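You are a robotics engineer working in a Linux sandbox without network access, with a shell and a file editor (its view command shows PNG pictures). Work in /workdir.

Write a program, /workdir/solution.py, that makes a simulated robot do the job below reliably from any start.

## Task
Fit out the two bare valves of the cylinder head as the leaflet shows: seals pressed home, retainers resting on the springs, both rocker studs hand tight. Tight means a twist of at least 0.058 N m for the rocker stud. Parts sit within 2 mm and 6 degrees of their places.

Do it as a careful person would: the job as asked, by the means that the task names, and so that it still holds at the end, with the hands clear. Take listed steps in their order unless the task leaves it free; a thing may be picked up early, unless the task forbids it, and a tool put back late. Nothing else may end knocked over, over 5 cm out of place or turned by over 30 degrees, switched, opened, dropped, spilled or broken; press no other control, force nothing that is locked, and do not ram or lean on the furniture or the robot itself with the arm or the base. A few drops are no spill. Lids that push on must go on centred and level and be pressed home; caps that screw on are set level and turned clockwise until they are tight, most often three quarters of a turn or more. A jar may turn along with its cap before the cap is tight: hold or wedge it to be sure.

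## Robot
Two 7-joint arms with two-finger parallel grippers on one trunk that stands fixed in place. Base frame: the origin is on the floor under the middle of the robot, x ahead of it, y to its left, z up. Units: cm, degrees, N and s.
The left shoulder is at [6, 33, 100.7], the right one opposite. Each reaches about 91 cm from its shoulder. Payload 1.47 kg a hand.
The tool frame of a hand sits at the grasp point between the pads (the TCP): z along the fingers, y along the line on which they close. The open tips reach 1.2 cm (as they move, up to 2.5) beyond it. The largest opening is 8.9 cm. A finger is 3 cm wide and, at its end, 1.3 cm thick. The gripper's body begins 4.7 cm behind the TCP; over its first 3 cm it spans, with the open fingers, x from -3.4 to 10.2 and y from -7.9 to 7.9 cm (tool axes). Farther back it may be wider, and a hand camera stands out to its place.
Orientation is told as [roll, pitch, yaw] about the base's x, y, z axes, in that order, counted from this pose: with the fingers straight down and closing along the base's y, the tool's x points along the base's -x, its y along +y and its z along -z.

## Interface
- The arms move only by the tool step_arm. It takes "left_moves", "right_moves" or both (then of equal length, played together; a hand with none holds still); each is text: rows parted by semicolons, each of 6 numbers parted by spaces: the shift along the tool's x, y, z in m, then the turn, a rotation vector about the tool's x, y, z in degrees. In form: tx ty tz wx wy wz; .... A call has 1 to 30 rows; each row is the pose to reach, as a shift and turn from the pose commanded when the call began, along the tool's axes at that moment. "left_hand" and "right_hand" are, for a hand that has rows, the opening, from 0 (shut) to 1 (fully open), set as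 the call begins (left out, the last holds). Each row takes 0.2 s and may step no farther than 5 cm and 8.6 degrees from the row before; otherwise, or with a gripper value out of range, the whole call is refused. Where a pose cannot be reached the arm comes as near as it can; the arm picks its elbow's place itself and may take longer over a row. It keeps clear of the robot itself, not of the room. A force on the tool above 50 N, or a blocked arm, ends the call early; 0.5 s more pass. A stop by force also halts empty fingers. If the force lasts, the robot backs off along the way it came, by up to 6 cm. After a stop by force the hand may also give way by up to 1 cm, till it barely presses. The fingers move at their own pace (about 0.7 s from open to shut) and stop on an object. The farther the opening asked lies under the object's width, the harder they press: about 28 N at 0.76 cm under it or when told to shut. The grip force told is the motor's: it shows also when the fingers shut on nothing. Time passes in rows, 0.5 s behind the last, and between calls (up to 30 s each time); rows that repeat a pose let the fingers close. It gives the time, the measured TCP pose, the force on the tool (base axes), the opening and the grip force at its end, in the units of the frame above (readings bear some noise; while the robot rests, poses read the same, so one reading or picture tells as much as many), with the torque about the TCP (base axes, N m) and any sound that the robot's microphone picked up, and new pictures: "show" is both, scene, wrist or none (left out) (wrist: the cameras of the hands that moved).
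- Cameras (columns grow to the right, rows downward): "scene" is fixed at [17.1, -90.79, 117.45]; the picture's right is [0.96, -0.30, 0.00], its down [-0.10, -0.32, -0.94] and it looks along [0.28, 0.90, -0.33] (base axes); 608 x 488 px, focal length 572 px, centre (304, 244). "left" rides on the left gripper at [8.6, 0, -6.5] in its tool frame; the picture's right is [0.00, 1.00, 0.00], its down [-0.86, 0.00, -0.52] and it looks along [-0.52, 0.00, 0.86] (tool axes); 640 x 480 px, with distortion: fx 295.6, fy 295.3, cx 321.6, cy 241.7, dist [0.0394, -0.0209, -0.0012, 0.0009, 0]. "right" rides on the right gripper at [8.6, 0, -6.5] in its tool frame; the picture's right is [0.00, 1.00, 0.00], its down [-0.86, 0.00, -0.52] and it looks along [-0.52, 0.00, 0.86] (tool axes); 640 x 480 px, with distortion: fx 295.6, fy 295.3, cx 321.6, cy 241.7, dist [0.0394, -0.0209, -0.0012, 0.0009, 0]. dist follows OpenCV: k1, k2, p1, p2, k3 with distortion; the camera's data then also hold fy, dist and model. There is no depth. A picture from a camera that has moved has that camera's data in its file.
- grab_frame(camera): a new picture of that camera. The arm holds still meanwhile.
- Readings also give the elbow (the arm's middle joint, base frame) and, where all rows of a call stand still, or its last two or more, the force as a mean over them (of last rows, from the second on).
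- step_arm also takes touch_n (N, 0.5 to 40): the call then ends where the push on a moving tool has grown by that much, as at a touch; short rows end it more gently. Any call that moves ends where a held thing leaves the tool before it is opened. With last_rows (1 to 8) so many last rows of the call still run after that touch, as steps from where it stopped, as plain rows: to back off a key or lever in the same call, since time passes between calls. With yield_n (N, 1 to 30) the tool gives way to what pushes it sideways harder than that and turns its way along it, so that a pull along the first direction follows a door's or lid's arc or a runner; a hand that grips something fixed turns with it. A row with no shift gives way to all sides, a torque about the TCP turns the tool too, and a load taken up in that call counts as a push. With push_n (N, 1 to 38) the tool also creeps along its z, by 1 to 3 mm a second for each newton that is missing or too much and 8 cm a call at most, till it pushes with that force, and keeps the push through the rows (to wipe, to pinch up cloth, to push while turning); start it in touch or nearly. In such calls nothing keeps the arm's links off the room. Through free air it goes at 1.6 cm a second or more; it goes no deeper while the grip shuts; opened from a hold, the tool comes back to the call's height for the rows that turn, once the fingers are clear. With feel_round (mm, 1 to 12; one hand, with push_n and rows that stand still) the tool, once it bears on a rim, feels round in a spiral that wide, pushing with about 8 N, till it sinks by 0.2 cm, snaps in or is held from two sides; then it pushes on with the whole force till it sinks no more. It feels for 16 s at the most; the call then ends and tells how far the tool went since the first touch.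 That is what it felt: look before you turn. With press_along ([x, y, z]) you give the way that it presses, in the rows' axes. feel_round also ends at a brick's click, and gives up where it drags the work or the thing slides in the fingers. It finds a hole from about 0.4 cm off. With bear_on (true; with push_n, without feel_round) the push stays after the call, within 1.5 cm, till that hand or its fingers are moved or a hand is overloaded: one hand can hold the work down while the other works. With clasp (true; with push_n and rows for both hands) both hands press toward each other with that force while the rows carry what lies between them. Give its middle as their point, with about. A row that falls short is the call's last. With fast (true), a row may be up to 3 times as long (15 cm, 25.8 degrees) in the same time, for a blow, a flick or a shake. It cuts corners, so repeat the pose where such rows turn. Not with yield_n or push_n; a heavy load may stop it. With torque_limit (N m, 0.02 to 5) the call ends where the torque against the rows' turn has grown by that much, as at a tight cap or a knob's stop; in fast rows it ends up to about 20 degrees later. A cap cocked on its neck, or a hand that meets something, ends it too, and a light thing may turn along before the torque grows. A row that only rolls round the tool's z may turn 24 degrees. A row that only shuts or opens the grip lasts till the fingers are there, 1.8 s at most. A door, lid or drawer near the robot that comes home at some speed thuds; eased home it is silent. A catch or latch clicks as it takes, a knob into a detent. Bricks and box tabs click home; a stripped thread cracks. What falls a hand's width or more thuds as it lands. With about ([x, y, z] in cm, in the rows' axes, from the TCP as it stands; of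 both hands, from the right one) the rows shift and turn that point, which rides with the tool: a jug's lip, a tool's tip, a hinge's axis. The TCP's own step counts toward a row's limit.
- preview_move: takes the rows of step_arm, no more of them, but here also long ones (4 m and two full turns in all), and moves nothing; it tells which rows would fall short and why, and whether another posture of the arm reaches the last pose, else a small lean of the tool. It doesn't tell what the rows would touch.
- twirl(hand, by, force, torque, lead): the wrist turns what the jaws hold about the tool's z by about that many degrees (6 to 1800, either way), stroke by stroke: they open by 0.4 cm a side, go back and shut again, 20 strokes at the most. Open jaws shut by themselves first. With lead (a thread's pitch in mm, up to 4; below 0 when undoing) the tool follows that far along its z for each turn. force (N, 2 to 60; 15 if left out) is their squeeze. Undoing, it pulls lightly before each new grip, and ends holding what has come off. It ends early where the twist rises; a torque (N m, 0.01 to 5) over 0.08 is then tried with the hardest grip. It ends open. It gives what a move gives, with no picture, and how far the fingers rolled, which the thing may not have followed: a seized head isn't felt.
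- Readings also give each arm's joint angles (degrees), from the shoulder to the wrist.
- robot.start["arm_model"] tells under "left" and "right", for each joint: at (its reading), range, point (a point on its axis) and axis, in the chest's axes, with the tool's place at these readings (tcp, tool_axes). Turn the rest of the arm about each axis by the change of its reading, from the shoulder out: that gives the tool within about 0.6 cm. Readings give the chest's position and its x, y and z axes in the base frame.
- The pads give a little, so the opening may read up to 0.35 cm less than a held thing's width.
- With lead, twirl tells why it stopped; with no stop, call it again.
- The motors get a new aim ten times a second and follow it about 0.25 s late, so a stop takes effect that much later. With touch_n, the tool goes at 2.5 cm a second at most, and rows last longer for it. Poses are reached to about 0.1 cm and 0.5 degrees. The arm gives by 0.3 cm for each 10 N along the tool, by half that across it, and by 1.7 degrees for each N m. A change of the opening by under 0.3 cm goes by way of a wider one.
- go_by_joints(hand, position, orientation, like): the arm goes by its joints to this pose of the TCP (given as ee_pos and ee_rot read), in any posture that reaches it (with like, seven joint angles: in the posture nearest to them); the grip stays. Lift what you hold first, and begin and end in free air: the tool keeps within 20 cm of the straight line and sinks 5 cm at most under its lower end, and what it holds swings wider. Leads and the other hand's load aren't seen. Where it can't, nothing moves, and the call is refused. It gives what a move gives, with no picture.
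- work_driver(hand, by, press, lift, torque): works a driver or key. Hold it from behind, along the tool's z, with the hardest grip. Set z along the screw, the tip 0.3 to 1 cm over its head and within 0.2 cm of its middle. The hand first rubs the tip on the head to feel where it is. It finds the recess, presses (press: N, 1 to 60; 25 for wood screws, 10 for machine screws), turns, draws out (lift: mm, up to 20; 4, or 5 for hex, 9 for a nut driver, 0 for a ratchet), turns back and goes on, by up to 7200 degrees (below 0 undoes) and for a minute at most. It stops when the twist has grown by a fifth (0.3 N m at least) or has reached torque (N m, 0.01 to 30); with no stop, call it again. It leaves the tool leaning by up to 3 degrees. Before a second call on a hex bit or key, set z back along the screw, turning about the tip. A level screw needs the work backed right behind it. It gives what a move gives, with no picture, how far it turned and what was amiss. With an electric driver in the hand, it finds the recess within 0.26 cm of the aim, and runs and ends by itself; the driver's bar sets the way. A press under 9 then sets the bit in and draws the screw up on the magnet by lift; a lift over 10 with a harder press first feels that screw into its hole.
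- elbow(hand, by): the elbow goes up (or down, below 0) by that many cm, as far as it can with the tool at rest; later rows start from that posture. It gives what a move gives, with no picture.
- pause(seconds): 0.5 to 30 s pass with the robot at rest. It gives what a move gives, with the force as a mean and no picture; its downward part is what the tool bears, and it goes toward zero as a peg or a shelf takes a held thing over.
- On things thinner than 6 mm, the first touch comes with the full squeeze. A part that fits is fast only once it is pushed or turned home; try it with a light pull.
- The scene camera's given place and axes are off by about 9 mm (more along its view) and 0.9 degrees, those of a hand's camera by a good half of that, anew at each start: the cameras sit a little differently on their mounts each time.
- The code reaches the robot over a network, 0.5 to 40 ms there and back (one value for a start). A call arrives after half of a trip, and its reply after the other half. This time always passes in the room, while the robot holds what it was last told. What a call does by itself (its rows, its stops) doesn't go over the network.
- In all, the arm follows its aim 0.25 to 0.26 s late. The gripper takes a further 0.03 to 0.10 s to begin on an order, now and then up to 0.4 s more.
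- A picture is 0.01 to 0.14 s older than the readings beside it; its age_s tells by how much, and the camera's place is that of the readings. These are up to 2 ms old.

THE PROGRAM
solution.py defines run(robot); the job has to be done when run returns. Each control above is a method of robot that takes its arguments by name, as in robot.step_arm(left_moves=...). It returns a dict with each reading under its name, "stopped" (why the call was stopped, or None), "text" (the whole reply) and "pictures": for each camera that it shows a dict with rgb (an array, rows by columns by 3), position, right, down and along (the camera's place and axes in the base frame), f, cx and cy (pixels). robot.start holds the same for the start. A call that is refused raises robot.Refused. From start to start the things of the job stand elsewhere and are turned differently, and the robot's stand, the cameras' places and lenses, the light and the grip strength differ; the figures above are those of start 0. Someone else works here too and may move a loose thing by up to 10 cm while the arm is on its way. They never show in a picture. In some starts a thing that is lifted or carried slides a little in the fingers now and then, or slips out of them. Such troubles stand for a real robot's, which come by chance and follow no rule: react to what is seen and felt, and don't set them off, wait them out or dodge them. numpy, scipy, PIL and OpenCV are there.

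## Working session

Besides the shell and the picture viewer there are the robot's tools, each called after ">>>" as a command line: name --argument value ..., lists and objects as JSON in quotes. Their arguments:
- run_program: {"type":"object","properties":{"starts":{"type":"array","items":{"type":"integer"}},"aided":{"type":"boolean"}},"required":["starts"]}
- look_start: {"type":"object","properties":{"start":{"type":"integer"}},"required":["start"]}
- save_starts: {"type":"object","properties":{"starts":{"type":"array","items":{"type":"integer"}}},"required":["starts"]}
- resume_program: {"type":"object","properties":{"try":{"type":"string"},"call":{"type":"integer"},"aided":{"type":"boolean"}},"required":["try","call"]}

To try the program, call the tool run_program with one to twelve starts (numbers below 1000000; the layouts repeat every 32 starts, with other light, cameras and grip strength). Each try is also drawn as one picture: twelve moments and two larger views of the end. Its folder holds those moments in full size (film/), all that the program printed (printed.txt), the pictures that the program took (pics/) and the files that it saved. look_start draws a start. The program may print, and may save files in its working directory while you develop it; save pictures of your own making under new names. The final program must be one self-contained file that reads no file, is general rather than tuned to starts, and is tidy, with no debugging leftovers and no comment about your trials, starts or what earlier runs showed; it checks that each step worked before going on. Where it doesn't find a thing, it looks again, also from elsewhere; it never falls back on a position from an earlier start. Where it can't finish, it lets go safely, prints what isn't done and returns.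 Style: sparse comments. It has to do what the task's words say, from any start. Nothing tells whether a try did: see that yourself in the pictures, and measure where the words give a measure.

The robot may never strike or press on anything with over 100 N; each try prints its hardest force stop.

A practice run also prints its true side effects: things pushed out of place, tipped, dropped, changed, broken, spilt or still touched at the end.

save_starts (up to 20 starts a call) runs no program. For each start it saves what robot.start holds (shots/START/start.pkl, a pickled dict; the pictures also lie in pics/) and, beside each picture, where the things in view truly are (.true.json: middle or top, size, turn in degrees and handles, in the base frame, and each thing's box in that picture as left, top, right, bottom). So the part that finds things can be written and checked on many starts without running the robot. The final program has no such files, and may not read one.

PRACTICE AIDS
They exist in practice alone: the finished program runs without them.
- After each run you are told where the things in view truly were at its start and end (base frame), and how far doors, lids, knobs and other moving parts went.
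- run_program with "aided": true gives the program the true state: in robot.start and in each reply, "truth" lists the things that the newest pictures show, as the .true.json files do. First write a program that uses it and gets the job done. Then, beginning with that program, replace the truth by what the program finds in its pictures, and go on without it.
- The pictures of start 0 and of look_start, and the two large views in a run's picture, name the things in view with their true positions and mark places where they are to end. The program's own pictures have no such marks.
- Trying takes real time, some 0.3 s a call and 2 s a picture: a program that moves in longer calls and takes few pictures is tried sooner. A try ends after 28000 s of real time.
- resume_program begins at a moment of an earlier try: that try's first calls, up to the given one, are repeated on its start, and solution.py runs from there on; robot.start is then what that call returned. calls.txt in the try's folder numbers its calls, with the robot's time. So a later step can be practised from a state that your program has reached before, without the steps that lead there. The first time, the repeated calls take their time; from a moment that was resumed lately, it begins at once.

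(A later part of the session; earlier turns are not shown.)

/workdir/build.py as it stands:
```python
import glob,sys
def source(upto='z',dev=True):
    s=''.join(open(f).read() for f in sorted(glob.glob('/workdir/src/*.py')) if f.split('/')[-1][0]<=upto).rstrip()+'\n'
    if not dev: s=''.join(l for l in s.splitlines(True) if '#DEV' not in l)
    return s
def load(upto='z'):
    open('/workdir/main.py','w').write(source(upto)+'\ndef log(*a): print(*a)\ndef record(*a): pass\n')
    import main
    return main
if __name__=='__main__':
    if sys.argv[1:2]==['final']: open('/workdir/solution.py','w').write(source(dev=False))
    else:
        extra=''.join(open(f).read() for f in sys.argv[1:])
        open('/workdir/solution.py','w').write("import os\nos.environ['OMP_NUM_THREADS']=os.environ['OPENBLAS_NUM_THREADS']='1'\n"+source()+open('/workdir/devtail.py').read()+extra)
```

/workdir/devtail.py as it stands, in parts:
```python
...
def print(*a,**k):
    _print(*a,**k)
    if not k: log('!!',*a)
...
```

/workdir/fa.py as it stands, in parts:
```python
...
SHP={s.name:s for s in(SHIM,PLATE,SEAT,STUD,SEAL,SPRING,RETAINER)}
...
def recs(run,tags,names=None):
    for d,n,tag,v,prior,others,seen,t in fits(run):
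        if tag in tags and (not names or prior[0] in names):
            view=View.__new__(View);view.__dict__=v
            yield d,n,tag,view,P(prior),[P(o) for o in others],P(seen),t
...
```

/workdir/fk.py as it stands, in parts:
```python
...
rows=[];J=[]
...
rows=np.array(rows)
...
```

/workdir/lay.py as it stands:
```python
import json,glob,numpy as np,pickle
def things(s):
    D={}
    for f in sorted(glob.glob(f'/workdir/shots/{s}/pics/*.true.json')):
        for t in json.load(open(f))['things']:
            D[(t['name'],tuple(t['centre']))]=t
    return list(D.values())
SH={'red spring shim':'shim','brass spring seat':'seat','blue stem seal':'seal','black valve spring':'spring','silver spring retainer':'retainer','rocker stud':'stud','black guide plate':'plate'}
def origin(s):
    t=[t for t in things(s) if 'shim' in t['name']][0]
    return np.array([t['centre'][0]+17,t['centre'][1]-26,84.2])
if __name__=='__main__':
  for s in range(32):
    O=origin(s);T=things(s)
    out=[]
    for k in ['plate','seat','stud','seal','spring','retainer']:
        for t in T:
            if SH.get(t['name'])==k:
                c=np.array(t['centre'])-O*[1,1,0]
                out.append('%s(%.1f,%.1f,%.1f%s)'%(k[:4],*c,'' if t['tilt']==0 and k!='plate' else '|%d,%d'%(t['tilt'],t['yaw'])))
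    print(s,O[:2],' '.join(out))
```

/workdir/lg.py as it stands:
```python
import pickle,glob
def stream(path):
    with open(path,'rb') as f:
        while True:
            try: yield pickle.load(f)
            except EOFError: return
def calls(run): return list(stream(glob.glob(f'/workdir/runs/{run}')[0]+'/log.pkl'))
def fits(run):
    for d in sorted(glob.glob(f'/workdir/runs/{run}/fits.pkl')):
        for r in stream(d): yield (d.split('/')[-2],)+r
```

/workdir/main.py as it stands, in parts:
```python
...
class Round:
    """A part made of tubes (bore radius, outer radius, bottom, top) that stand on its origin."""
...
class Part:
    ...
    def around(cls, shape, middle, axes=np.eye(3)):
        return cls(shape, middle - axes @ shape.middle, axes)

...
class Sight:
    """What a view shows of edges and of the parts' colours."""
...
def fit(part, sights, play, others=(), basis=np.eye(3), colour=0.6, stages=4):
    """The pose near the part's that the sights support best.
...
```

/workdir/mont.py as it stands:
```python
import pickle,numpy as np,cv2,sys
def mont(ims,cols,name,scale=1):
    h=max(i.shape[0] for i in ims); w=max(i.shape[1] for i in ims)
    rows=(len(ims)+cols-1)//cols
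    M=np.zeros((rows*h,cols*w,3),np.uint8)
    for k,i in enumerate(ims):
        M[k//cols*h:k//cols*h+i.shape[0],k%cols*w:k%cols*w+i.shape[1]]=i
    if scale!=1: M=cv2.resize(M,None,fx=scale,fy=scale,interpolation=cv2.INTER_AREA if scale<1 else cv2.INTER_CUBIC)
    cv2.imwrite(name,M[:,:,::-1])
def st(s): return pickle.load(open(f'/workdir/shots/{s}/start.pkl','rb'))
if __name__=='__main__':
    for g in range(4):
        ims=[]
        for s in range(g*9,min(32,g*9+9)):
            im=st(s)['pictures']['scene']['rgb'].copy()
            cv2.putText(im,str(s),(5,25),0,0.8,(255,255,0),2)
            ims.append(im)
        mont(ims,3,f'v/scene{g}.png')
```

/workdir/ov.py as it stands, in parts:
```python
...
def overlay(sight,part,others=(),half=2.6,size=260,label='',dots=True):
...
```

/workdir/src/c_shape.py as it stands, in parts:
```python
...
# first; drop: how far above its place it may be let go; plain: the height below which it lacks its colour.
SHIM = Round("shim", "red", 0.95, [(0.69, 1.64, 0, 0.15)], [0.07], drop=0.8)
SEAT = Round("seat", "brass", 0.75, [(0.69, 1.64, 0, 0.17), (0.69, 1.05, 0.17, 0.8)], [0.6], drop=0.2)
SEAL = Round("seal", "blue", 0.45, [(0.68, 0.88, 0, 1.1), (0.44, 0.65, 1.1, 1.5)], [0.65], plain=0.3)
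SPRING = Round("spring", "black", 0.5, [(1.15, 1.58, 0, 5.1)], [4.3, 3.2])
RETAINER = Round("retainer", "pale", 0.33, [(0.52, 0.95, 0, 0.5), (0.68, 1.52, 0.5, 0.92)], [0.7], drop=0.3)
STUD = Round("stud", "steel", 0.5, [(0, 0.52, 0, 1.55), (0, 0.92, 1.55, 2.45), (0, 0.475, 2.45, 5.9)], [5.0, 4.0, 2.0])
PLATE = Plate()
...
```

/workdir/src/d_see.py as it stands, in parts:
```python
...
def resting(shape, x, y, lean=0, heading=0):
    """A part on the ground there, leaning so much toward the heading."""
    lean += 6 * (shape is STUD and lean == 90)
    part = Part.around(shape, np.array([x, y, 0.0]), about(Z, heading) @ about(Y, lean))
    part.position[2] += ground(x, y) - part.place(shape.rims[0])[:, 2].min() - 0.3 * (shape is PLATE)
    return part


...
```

View /workdir/v/a.png

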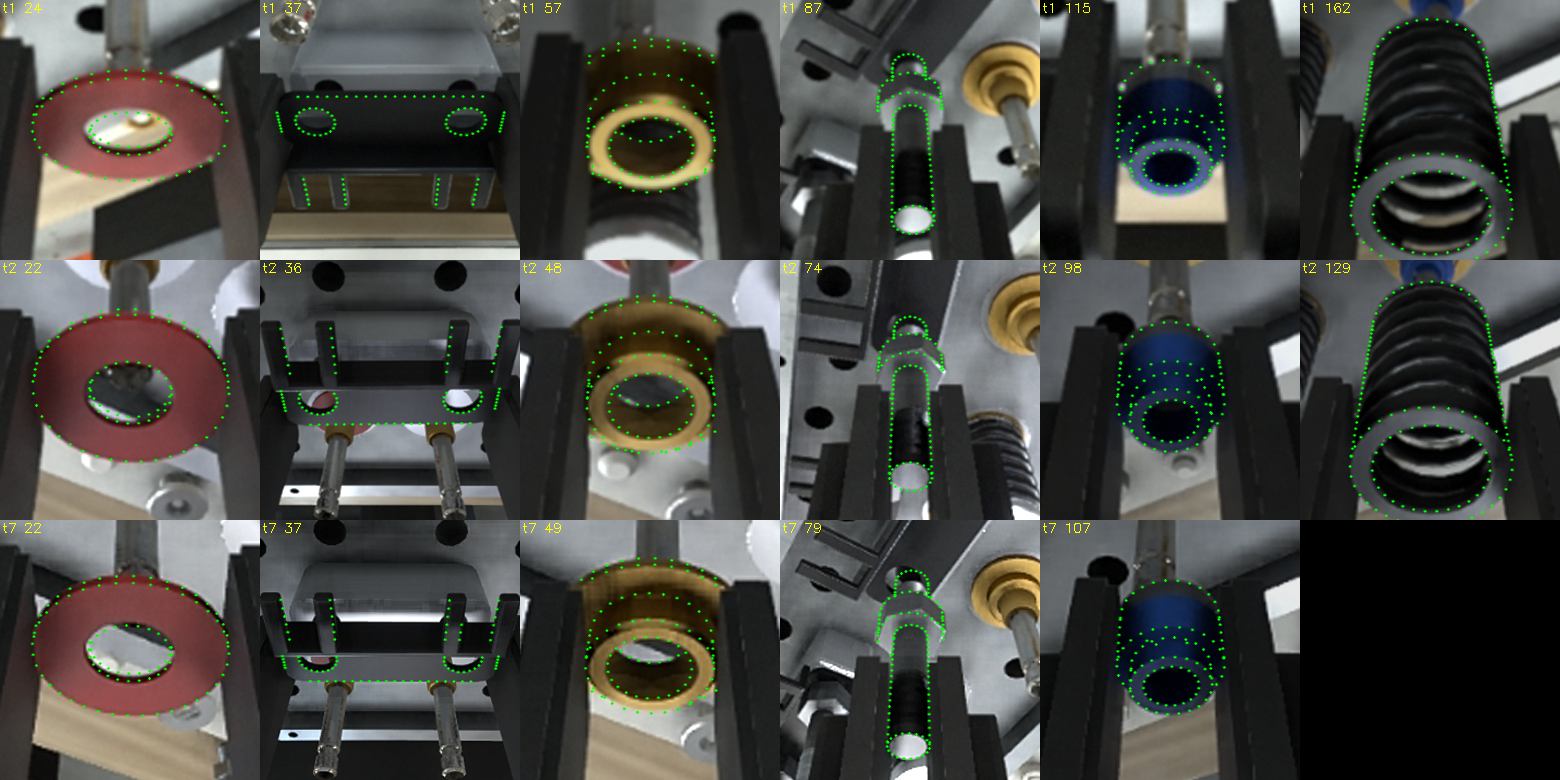

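```bash
cd /workdir && export OMP_NUM_THREADS=1 OPENBLAS_NUM_THREADS=1 && cat > dim.py <<'E'
from fa import *
MK=dict(shim=([.69,1.64,.15],lambda a,b,h:[(a,b,0,h)]),
 seat=([.69,1.64,.17,1.05,.8],lambda a,b,h,c,H:[(a,b,0,h),(a,c,h,H)]),
 seal=([.68,.88,1.1,.44,.65,1.5],lambda a,b,h,c,d,H:[(a,b,0,h),(c,d,h,H)]),
 spring=([1.15,1.58,5.1],lambda a,b,h:[(a,b,0,h)]),
 retainer=([.52,.95,.5,.68,1.52,.92],lambda a,b,h,c,d,H:[(a,b,0,h),(c,d,h,H)]),
 stud=([.52,1.55,.92,2.45,.475,5.9],lambda a,h,b,g,c,H:[(0,a,0,h),(0,b,h,g),(0,c,g,H)]))
for name in sys.argv[2:]:
    x,mk=MK[name];x=np.array(x);o=SHP[name];R=[]
    for d,n,tag,view,prior,others,seen,t in recs(sys.argv[1],['held','pick','placed'],[name]):
        if t is None or seen.score<.5 or t[1]>3: continue
        if tag=='pick': t=(seen.middle*[1,1,0]+t[0]*Z+.03*Z,)
        if tag=='placed' : t=(np.r_[prior.position[:2],t[0][2]],)
        R.append((Sight(view),t[0],seen.axes if tag=='held' else np.eye(3),others,tag))
    R=R[:24]
    def shape(x): return Round(name,o.colour,o.sure,mk(*x),[])
    def poses(x): return [fit(Part.around(shape(x),c,ax),[s],(.03,.03,.03,1,1,0) if tag=='held' else (.03,.03,.01,.1,.1,0),oth,colour=0,stages=2) for s,c,ax,oth,tag in R]
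    def score(x,Ps):
        sh=shape(x);return np.mean([fit(Part.around(sh,p.middle,p.axes),[r[0]],[0]*6,r[3],colour=0,stages=0).score for p,r in zip(Ps,R)])
    for it in range(3):
        Ps=poses(x)
        for k in range(len(x)):
            ds=np.array([-.08,-.04,-.02,0,.02,.04,.08])*(1 if it<2 else .5);sc=[score(x+np.eye(len(x))[k]*d,Ps) for d in ds];x[k]+=ds[np.argmax(sc)]
        print(name,len(R),x.round(2),round(max(sc),3),flush=True)
E
(python3 dim.py '014*' shim seat spring > o1.txt &  python3 dim.py '014*' seal stud > o2.txt; wait); cat o1.txt o2.txt; python3 - <<'E'
from lay import *
for t in things(1):
    if t['name'] in SH: print(t['name'],t['size'],t.get('foot_top_z'))
E
```

```text
brass spring seat [3.3, 3.3, 0.8] [75.6, 76.4]
black valve spring [3.2, 3.2, 5.1] [73.0, 78.1]
silver spring retainer [3.1, 3.1, 1.0] [75.3, 76.2]
brass spring seat [3.3, 3.3, 0.8] [75.6, 76.4]
black valve spring [3.2, 3.2, 5.1] [73.0, 78.1]
silver spring retainer [3.1, 3.1, 1.0] [74.6, 75.5]
red spring shim [3.3, 3.3, 0.2] [75.6, 75.7]
black guide plate [7.0, 4.4, 1.2] [75.8, 77.0]
blue stem seal [1.8, 1.8, 1.5] [73.0, 74.5]
rocker stud [2.0, 1.7, 5.9] [73.0, 78.9]
blue stem seal [1.8, 1.8, 1.5] [73.0, 74.5]
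rocker stud [2.0, 1.7, 5.9] [73.0, 78.9]Traceback (most recent call last):
Traceback (most recent call last):
  File "/workdir/dim.py", line 23, in <module>
    ds=np.array([-.08,-.04,-.02,0,.02,.04,.08])*(1 if it<2 else .5);sc=[score(x+np.eye(len(x))[k]*d,Ps) for d in ds];x[k]+=ds[np.argmax(sc)]
                                                                        ~~~~~^^^^^^^^^^^^^^^^^^^^^^^^^^
  File "/workdir/dim.py", line 19, in score
    sh=shape(x);return np.mean([fit(Part.around(sh,p.middle,p.axes),[r[0]],[0]*6,r[3],colour=0,stages=0).score for p,r in zip(Ps,R)])
  File "/workdir/dim.py", line 16, in shape
    def shape(x): return Round(name,o.colour,o.sure,mk(*x),[])
                         ~~~~~^^^^^^^^^^^^^^^^^^^^^^^^^^^^^^^^
  File "/workdir/main.py", line 341, in __init__
    faces += [ring(outer, z, 14)[0]] * (high - low > 0.3)
             ~~~~~~~~~~~~~~~~~~~~~~~~^~~~~~~~~~~~~~~~~~~~
TypeError: can't multiply sequence by non-int of type 'numpy.bool'
  File "/workdir/dim.py", line 23, in <module>
    ds=np.array([-.08,-.04,-.02,0,.02,.04,.08])*(1 if it<2 else .5);sc=[score(x+np.eye(len(x))[k]*d,Ps) for d in ds];x[k]+=ds[np.argmax(sc)]
                                                                        ~~~~~^^^^^^^^^^^^^^^^^^^^^^^^^^
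  File "/workdir/dim.py", line 19, in score
    sh=shape(x);return np.mean([fit(Part.around(sh,p.middle,p.axes),[r[0]],[0]*6,r[3],colour=0,stages=0).score for p,r in zip(Ps,R)])
  File "/workdir/dim.py", line 16, in shape
    def shape(x): return Round(name,o.colour,o.sure,mk(*x),[])
                         ~~~~~^^^^^^^^^^^^^^^^^^^^^^^^^^^^^^^^
  File "/workdir/main.py", line 341, in __init__
    faces += [ring(outer, z, 14)[0]] * (high - low > 0.3)
             ~~~~~~~~~~~~~~~~~~~~~~~~^~~~~~~~~~~~~~~~~~~~
TypeError: can't multiply sequence by non-int of type 'numpy.bool'
```

```bash
cd /workdir && export OMP_NUM_THREADS=1 OPENBLAS_NUM_THREADS=1 && sed -i 's/mk(\*x),\[\])/mk(*x.tolist()),[])/' dim.py && (python3 dim.py '014*' shim seat spring > o1.txt &  sleep 2; python3 dim.py '014*' seal stud > o2.txt; wait); cat o1.txt o2.txt
```

```text
shim 0 [0.61 1.56 0.07] nan
shim 0 [ 0.53  1.48 -0.01] nan
shim 0 [ 0.49  1.44 -0.05] nan
seat 0 [0.61 1.56 0.09 0.97 0.72] nan
seat 0 [0.53 1.48 0.01 0.89 0.64] nan
seat 0 [ 0.49  1.44 -0.03  0.85  0.6 ] nan
spring 0 [1.07 1.5  5.02] nan
spring 0 [0.99 1.42 4.94] nan
spring 0 [0.95 1.38 4.9 ] nan
seal 0 [0.6  0.8  1.02 0.36 0.57 1.42] nan
seal 0 [0.52 0.72 0.94 0.28 0.49 1.34] nan
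seal 0 [0.48 0.68 0.9  0.24 0.45 1.3 ] nan
stud 0 [0.44 1.47 0.84 2.37 0.39 5.82] nan
stud 0 [0.36 1.39 0.76 2.29 0.31 5.74] nan
stud 0 [0.32 1.35 0.72 2.25 0.27 5.7 ] nan
numpy/_core/fromnumeric.py:3860: RuntimeWarning: Mean of empty slice.
  return _methods._mean(a, axis=axis, dtype=dtype,
numpy/_core/_methods.py:144: RuntimeWarning: invalid value encountered in scalar divide
  ret = ret.dtype.type(ret / rcount)
numpy/_core/fromnumeric.py:3860: RuntimeWarning: Mean of empty slice.
  return _methods._mean(a, axis=axis, dtype=dtype,
numpy/_core/_methods.py:144: RuntimeWarning: invalid value encountered in scalar divide
  ret = ret.dtype.type(ret / rcount)
```

```bash
cd /workdir && export OMP_NUM_THREADS=1 OPENBLAS_NUM_THREADS=1 && sed -i 's/seen.score<.5 or //' dim.py && (python3 dim.py '014*' shim seat spring > o1.txt &  sleep 2; python3 dim.py '014*' seal stud > o2.txt; wait); cat o1.txt o2.txt
```

```text
shim 12 [0.73 1.62 0.11] 0.664
shim 12 [0.73 1.62 0.11] 0.684
shim 12 [0.73 1.63 0.09] 0.687
seat 24 [0.71 1.64 0.15 1.03 0.78] 0.583
seat 24 [0.71 1.64 0.13 1.01 0.78] 0.59
seat 24 [0.71 1.64 0.12 1.   0.78] 0.593
spring 17 [1.13 1.54 5.08] 0.504
spring 17 [1.13 1.54 5.08] 0.513
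spring 17 [1.13 1.55 5.08] 0.513
seal 24 [0.66 0.86 1.1  0.42 0.65 1.48] 0.485
seal 24 [0.58 0.86 1.1  0.42 0.65 1.48] 0.489
seal 24 [0.54 0.87 1.1  0.43 0.65 1.48] 0.494
stud 24 [0.44 1.55 0.92 2.41 0.45 5.88] 0.375
stud 24 [0.4  1.55 0.92 2.33 0.43 5.86] 0.413
stud 24 [0.4  1.51 0.92 2.32 0.43 5.84] 0.422
```

```bash
cd /workdir && export OMP_NUM_THREADS=1 OPENBLAS_NUM_THREADS=1 && python3 - <<'E'
s=open('src/c_shape.py').read()
s=s.replace('[(0.69, 1.64, 0, 0.15)], [0.07]','[(0.72, 1.63, 0, 0.13)], [0.07]')
s=s.replace('[(0.69, 1.64, 0, 0.17), (0.69, 1.05, 0.17, 0.8)]','[(0.71, 1.64, 0, 0.14), (0.71, 1.01, 0.14, 0.78)]')
s=s.replace('[(0.68, 0.88, 0, 1.1), (0.44, 0.65, 1.1, 1.5)]','[(0.68, 0.87, 0, 1.1), (0.43, 0.65, 1.1, 1.48)]')
s=s.replace('[(1.15, 1.58, 0, 5.1)]','[(1.13, 1.55, 0, 5.08)]')
s=s.replace('[(0, 0.52, 0, 1.55), (0, 0.92, 1.55, 2.45), (0, 0.475, 2.45, 5.9)]','[(0, 0.43, 0, 1.52), (0, 0.92, 1.52, 2.35), (0, 0.44, 2.35, 5.86)]')
open('src/c_shape.py','w').write(s)
s=open('src/d_see.py').read()
s=s.replace(".min() - 0.3 * (shape is PLATE)",".min() + 0.3 * (shape is PLATE)")
open('src/d_see.py','w').write(s)
E
python3 fa.py '014*'; python3 - <<'E'
from fa import *
ims=[]
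for d,n,tag,view,prior,others,seen,t in recs('014*',['pick','placed']):
    s=Sight(view);f=fit(seen,[s],(.05,.05,.02,1,1,0),others)
    ab=[fit(Part(seen.shape,seen.position+o,seen.axes),[s],(.3,.3,.02,1,1,0),others).score for o in ([0,5,0],[0,-5,0])]
    if f.score<.72 and (n<152 or d[-1]!='2'):
        print(d,n,tag,f.shape.name,'%.2f %.2f %.2f'%(f.score,f.edge_score,f.colour_score),np.round(ab,2));ims.append(overlay(s,f,others,half=5,label='%s %d'%(d[-2:],n)))
mont(ims[:12],6,'v/a.png',1)
E
```

```text
shim 6 [-0.01  0.02  0.    0.01  1.17 -0.19] [0.03 0.04 0.04 0.03 0.05 0.66]
guide plate 4 [-0.06  0.02  0.06  0.08  0.69  0.19] [0.05 0.03 0.08 0.07 0.1  0.4 ]
seat 15 [-0.14  0.01  0.1   0.17  1.2  -0.3 ] [0.05 0.03 0.05 0.07 0.03 0.9 ]
stud 15 [-0.01 -0.01  0.05  0.04  0.74 -0.04] [0.1  0.03 0.09 0.12 0.04 0.91]
seal 24 [-0.03 -0.    0.02  0.03  0.96 -0.05] [0.05 0.03 0.05 0.07 0.05 1.43]
spring 4 [-0.11 -0.04  0.04  0.1   0.92 -0.27] [0.02 0.03 0.02 0.03 0.01 1.17]
014_start1 92 placed stud 0.40 0.39 0.02 [0.21 0.3 ]
014_start1 94 pick stud 0.58 0.43 0.25 [0.13 0.06]
014_start1 106 placed stud 0.52 0.43 0.14 [0.24 0.13]
014_start2 40 placed guide plate 0.62 0.45 0.29 [0.23 0.29]
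014_start2 68 pick stud 0.69 0.44 0.42 [0.12 0.15]
014_start2 77 placed stud 0.40 0.39 0.02 [0.62 0.22]
014_start2 90 placed stud 0.42 0.42 0.00 [0.   0.45]
014_start2 135 pick spring 0.36 0.42 -0.10 [0.02 0.15]
014_start2 150 pick spring 0.35 0.42 -0.12 [0.03 0.1 ]
014_start7 41 placed guide plate 0.65 0.53 0.20 [0.39 0.33]
014_start7 85 placed stud 0.13 0.07 0.11 [0.55 0.32]
014_start7 99 placed stud 0.46 0.42 0.06 [0.2  0.08]
```

View /workdir/v/a.png

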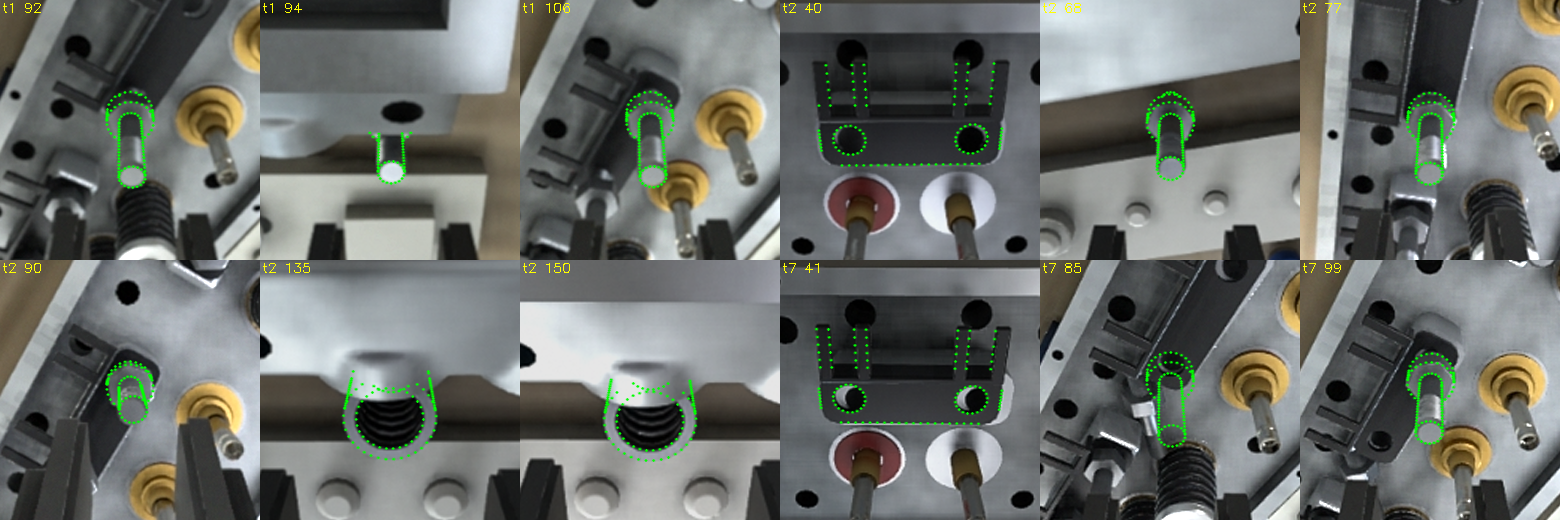

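```bash
cd /workdir && for s in 2 7; do sed -n '/plan == guide/,/placed guide/p' runs/014_start$s/dev.txt | cut -c1-150 | sed 's/as was asked; the commanded pose now lies on/T/'; done; python3 - <<'E'
from lg import *
for n,name,kw,o in calls('014_start7'):
    if 36<n<43 and name=='step_arm':
        s='left' if 'left_moves' in kw else 'right'
        print(n,o[s+'_ee_pos'],o[s+'_ee_rot'],o[s+'_finger_gap'],o[s+'_force'],[(t['centre'],t['yaw'],t['tilt']) for t in o['truth'] if 'plate' in t['name']])
E
```

```text
 28   78 plan == guide plate [-16.5 -21.9  -8.3] left b0 e-0.4/0.0 c1.5(0.0,1.1,0.4) t1 gap1.3 way2  False
 29   78 plan == guide plate [-16.5 -21.9  -8.3] left b0 e-0.4/1.0 c1.2(0.4,0.5,0.3) t1 gap1.3 way2  True
 30   83 pick guide plate h2 s0.88 d [-0.11  0.04  0.01] at [-17.   -21.93  -8.55] l0.7 ERR [-0.1   0.03 -0.16] l0
 32   86 pick off [0.06 0.12 0.11] False
 33   88 grip 6.97/7.00 28.3 [-0.1, 0.8, 0.7]
 36   94 held guide plate h3 s0.55 d [-0.08  0.03  0.13] at [4.52 5.56 3.61] l1.5 ERR [-0.07 -0.06  0.09] l2
 38   97   low [-0.05 -0.05  0.38]  T False [-0.6, 0.0, 1.6] 96.9
 40   99 placed guide plate h5 s0.62 d [ 0.09  0.01 -0.  ] at [4.69 5.59 2.2 ] l0.1 ERR [-0.01 -0.   -0.  ] l0
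 30   85 plan == guide plate [-16.9 -23.2  -8.3] left b0 e-0.4/0.0 c0.9(0.0,0.7,0.3) t0 gap1.3 way2  True
 31   90 pick guide plate h3 s0.84 d [-0.14 -0.01  0.02] at [-17.42 -23.18  -8.57] l0.9 ERR [-0.13  0.02 -0.15] l0
 33   94 pick off [-0.05 -0.05  0.08] False
 34   95 grip 7.03/7.00 27.6 [-0.4, 0.5, -0.2]
 37  102 held guide plate h3 s0.63 d [0.03 0.01 0.14] at [4.68 5.56 3.58] l1.3 ERR [-0.11 -0.04 -0.14] l1
 39  104   low [-0.02  0.34  0.43]  T False [-0.1, -0.2, 0.9] 103.9
 41  106 placed guide plate h6 s0.63 d [ 0.16  0.31 -0.  ] at [4.76 5.9  2.2 ] l0.0 ERR [ 0.06 -0.01 -0.01] l0
37 [60.12, 11.63, 89.14] [-0.2, 0.0, -179.8] 7.03 [0.1, 0.4, -0.7] [([61.4, 11.6, 88.5], -90.0, 1)]
38 [59.89, 11.8, 88.92] [-0.2, 1.1, -180.0] 7.03 [0.1, -0.6, -0.7] [([61.2, 11.7, 88.2], -90.0, 0)]
39 [59.93, 11.94, 88.31] [-0.1, 1.0, -179.8] 7.03 [-0.1, -0.2, 0.9] [([61.3, 11.9, 87.6], -90.0, 0)]
40 [59.92, 11.94, 88.3] [-0.1, 1.0, -179.8] 8.3 [1.0, 0.0, 0.7] [([61.3, 11.9, 87.0], -90.0, 0)]
41 [59.9, 12.22, 95.53] [-0.2, 1.1, -179.9] 8.3 [-0.1, 0.6, -0.5] [([61.3, 11.9, 87.0], -90.0, 0)]
```

```bash
cd /workdir && cat >> fk.py <<'E'
print()
for lo,hi in((0,.01),(0,.8),(0,1.6),(0,3)):
  A=[];B=[]
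  for a,b in zip(rows,rows[1:]):
    if lo<=a[0]<hi+2 and b[0]<hi and abs(b[9]-a[0])<1e-9: A+=list(a[3:6]);B+=list(b[3:6])
  print(hi,len(A),np.std(A).round(3),np.std(B).round(3),np.corrcoef(A,B)[0,1].round(2))
for r in rows[(rows[:,0]<7)][:70]: print(r[[0,1,2,9]].round(1),r[3:6].round(2))
E
python3 fk.py | tail -75
```

```text
0.01 75 0.088 0.06 -0.57
0.8 255 0.094 0.072 -0.39
1.6 258 0.094 0.072 -0.39
3 318 0.103 0.076 -0.35
[ 4.9  1.1  1.  26.4] [-0.11  0.19  0.23]
[1.5 0.6 1.  4.9] [ 0.23 -0.16 -0.01]
[0.  0.  0.  1.5] [-0.26  0.12  0.04]
[6.1 0.6 0.  0. ] [ 0.24 -0.03 -0.  ]
[ 2.6  0.4  0.  27.4] [-0.   -0.08 -0.11]
[0.1 1.5 0.  2.6] [ 0.11 -0.09  0.03]
[ 4.4  0.3  1.  37.7] [ 0.29 -0.07 -0.01]
[1.3 0.1 1.  4.4] [ 0.13  0.05 -0.02]
[0.  0.  0.  1.3] [0. 0. 0.]
[6.1 0.1 0.  0. ] [-0.09  0.04  0.1 ]
[ 2.4  0.3  0.  37.1] [-0.14 -0.22 -0.14]
[0.2 0.4 0.  2.4] [-0.02  0.02  0.14]
[0.2 1.2 0.  0.2] [0.05 0.09 0.07]
[ 6.8  0.   0.  -1. ] [ 0.13 -0.12  0.24]
[ 4.7  2.1  1.  28.5] [ 0.14 -0.    0.09]
[1.4 0.4 1.  4.7] [-0.11 -0.08  0.06]
[0.  0.  0.  1.4] [0.13 0.   0.07]
[5.9 0.5 0.  0. ] [-0.28  0.13 -0.27]
[ 2.2  0.   0.  24.5] [-0.39  0.13 -0.02]
[0.5 1.4 0.  2.2] [0.12 0.1  0.18]
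[0.2 0.9 0.  0.5] [ 0.02 -0.07  0.08]
[0.1 0.7 0.  0.2] [0.07 0.01 0.02]
[ 4.9  1.8  1.  21.1] [ 0.09 -0.14 -0.01]
[1.2 0.2 1.  4.9] [ 0.02 -0.02 -0.05]
[0.  0.  0.  1.2] [-0.04  0.03  0.01]
[5.9 0.5 0.  0. ] [ 0.22 -0.25 -0.  ]
[ 2.5  0.3  0.  23.1] [-0.07 -0.14  0.08]
[0.2 0.6 0.  2.5] [0.05 0.07 0.01]
[0.2 2.1 0.  0.2] [-0.1   0.08 -0.  ]
[0.1 1.  0.  0.2] [ 0.04  0.05 -0.01]
[ 4.9  0.2  1.  18.1] [0.14 0.06 0.09]
[1.3 0.2 1.  4.9] [0.04 0.1  0.03]
[0.  0.  0.  1.3] [-0.06 -0.11  0.  ]
[5.9 0.4 0.  0. ] [-0.04  0.03  0.07]
[ 2.3  0.5  0.  21.6] [-0.2  -0.22 -0.03]
[0.2 1.8 0.  2.3] [0.14 0.19 0.04]
[0.2 0.5 0.  0.2] [ 0.04 -0.03 -0.15]
[ 5.  0.  0. -1.] [-0.06  0.13  0.02]
[ 4.7  0.6  1.  37.1] [-0.1  -0.17 -0.08]
[ 5.5  0.5  0.  -1. ] [0.24 0.2  0.08]
[ 2.5  0.3  0.  32.6] [-0.07 -0.13  0.02]
[0.1 1.7 0.  2.5] [0.12 0.12 0.05]
[0.2 2.3 0.  0.1] [-0.03 -0.01 -0.09]
[0.2 2.5 0.  0.2] [ 0.07 -0.04 -0.03]
[ 5.  0.  0. -1.] [0.12 0.06 0.12]
[ 4.6  0.4  1.  26.7] [-0.18  0.03  0.09]
[1.4 0.3 1.  4.6] [0.02 0.   0.06]
[0.  0.  0.  1.4] [-0.03  0.04  0.01]
[6.  0.4 0.  0. ] [ 0.03  0.07 -0.07]
[ 2.3  0.5  0.  24.8] [-0.02 -0.18  0.08]
[0.1 0.9 0.  2.3] [0.1  0.06 0.05]
[ 0.2  0.2  0.  -1. ] [-0.06 -0.09 -0.09]
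[0.2 6.4 0.  0.2] [-0.03  0.1   0.03]
[0.  1.7 0.  0.2] [-0.02 -0.03  0.03]
[ 0.  0.  0. -1.] [-0.03  0.02 -0.01]
[ 4.7  0.4  1.  39.2] [-0.13 -0.19 -0.08]
[1.3 0.3 1.  4.7] [0.09 0.22 0.  ]
[0.  0.  0.  1.3] [-0.06 -0.08 -0.02]
[5.9 0.2 0.  0. ] [ 0.01 -0.12  0.03]
[ 2.2  0.3  0.  35.5] [0.01 0.09 0.19]
[0.2 2.  0.  2.2] [-0.02 -0.12 -0.  ]
[0.2 0.6 0.  0.2] [0.01 0.16 0.08]
[0.1 0.9 0.  0.2] [ 0.   -0.1   0.02]
[ 0.1  0.5  0.  -1. ] [0.07 0.01 0.11]
[0.2 2.7 0.  0.1] [-0.05 -0.12 -0.04]
[0.1 1.  0.  0.2] [0.04 0.04 0.01]
[0.1 0.2 0.  0.1] [0.06 0.03 0.01]
[ 0.3  0.3  0.  -1. ] [ 0.06 -0.05  0.02]
[0.1 3.1 0.  0.3] [-0.03 -0.08  0.04]
[0.1 1.8 0.  0.1] [-0.13  0.1  -0.01]
```

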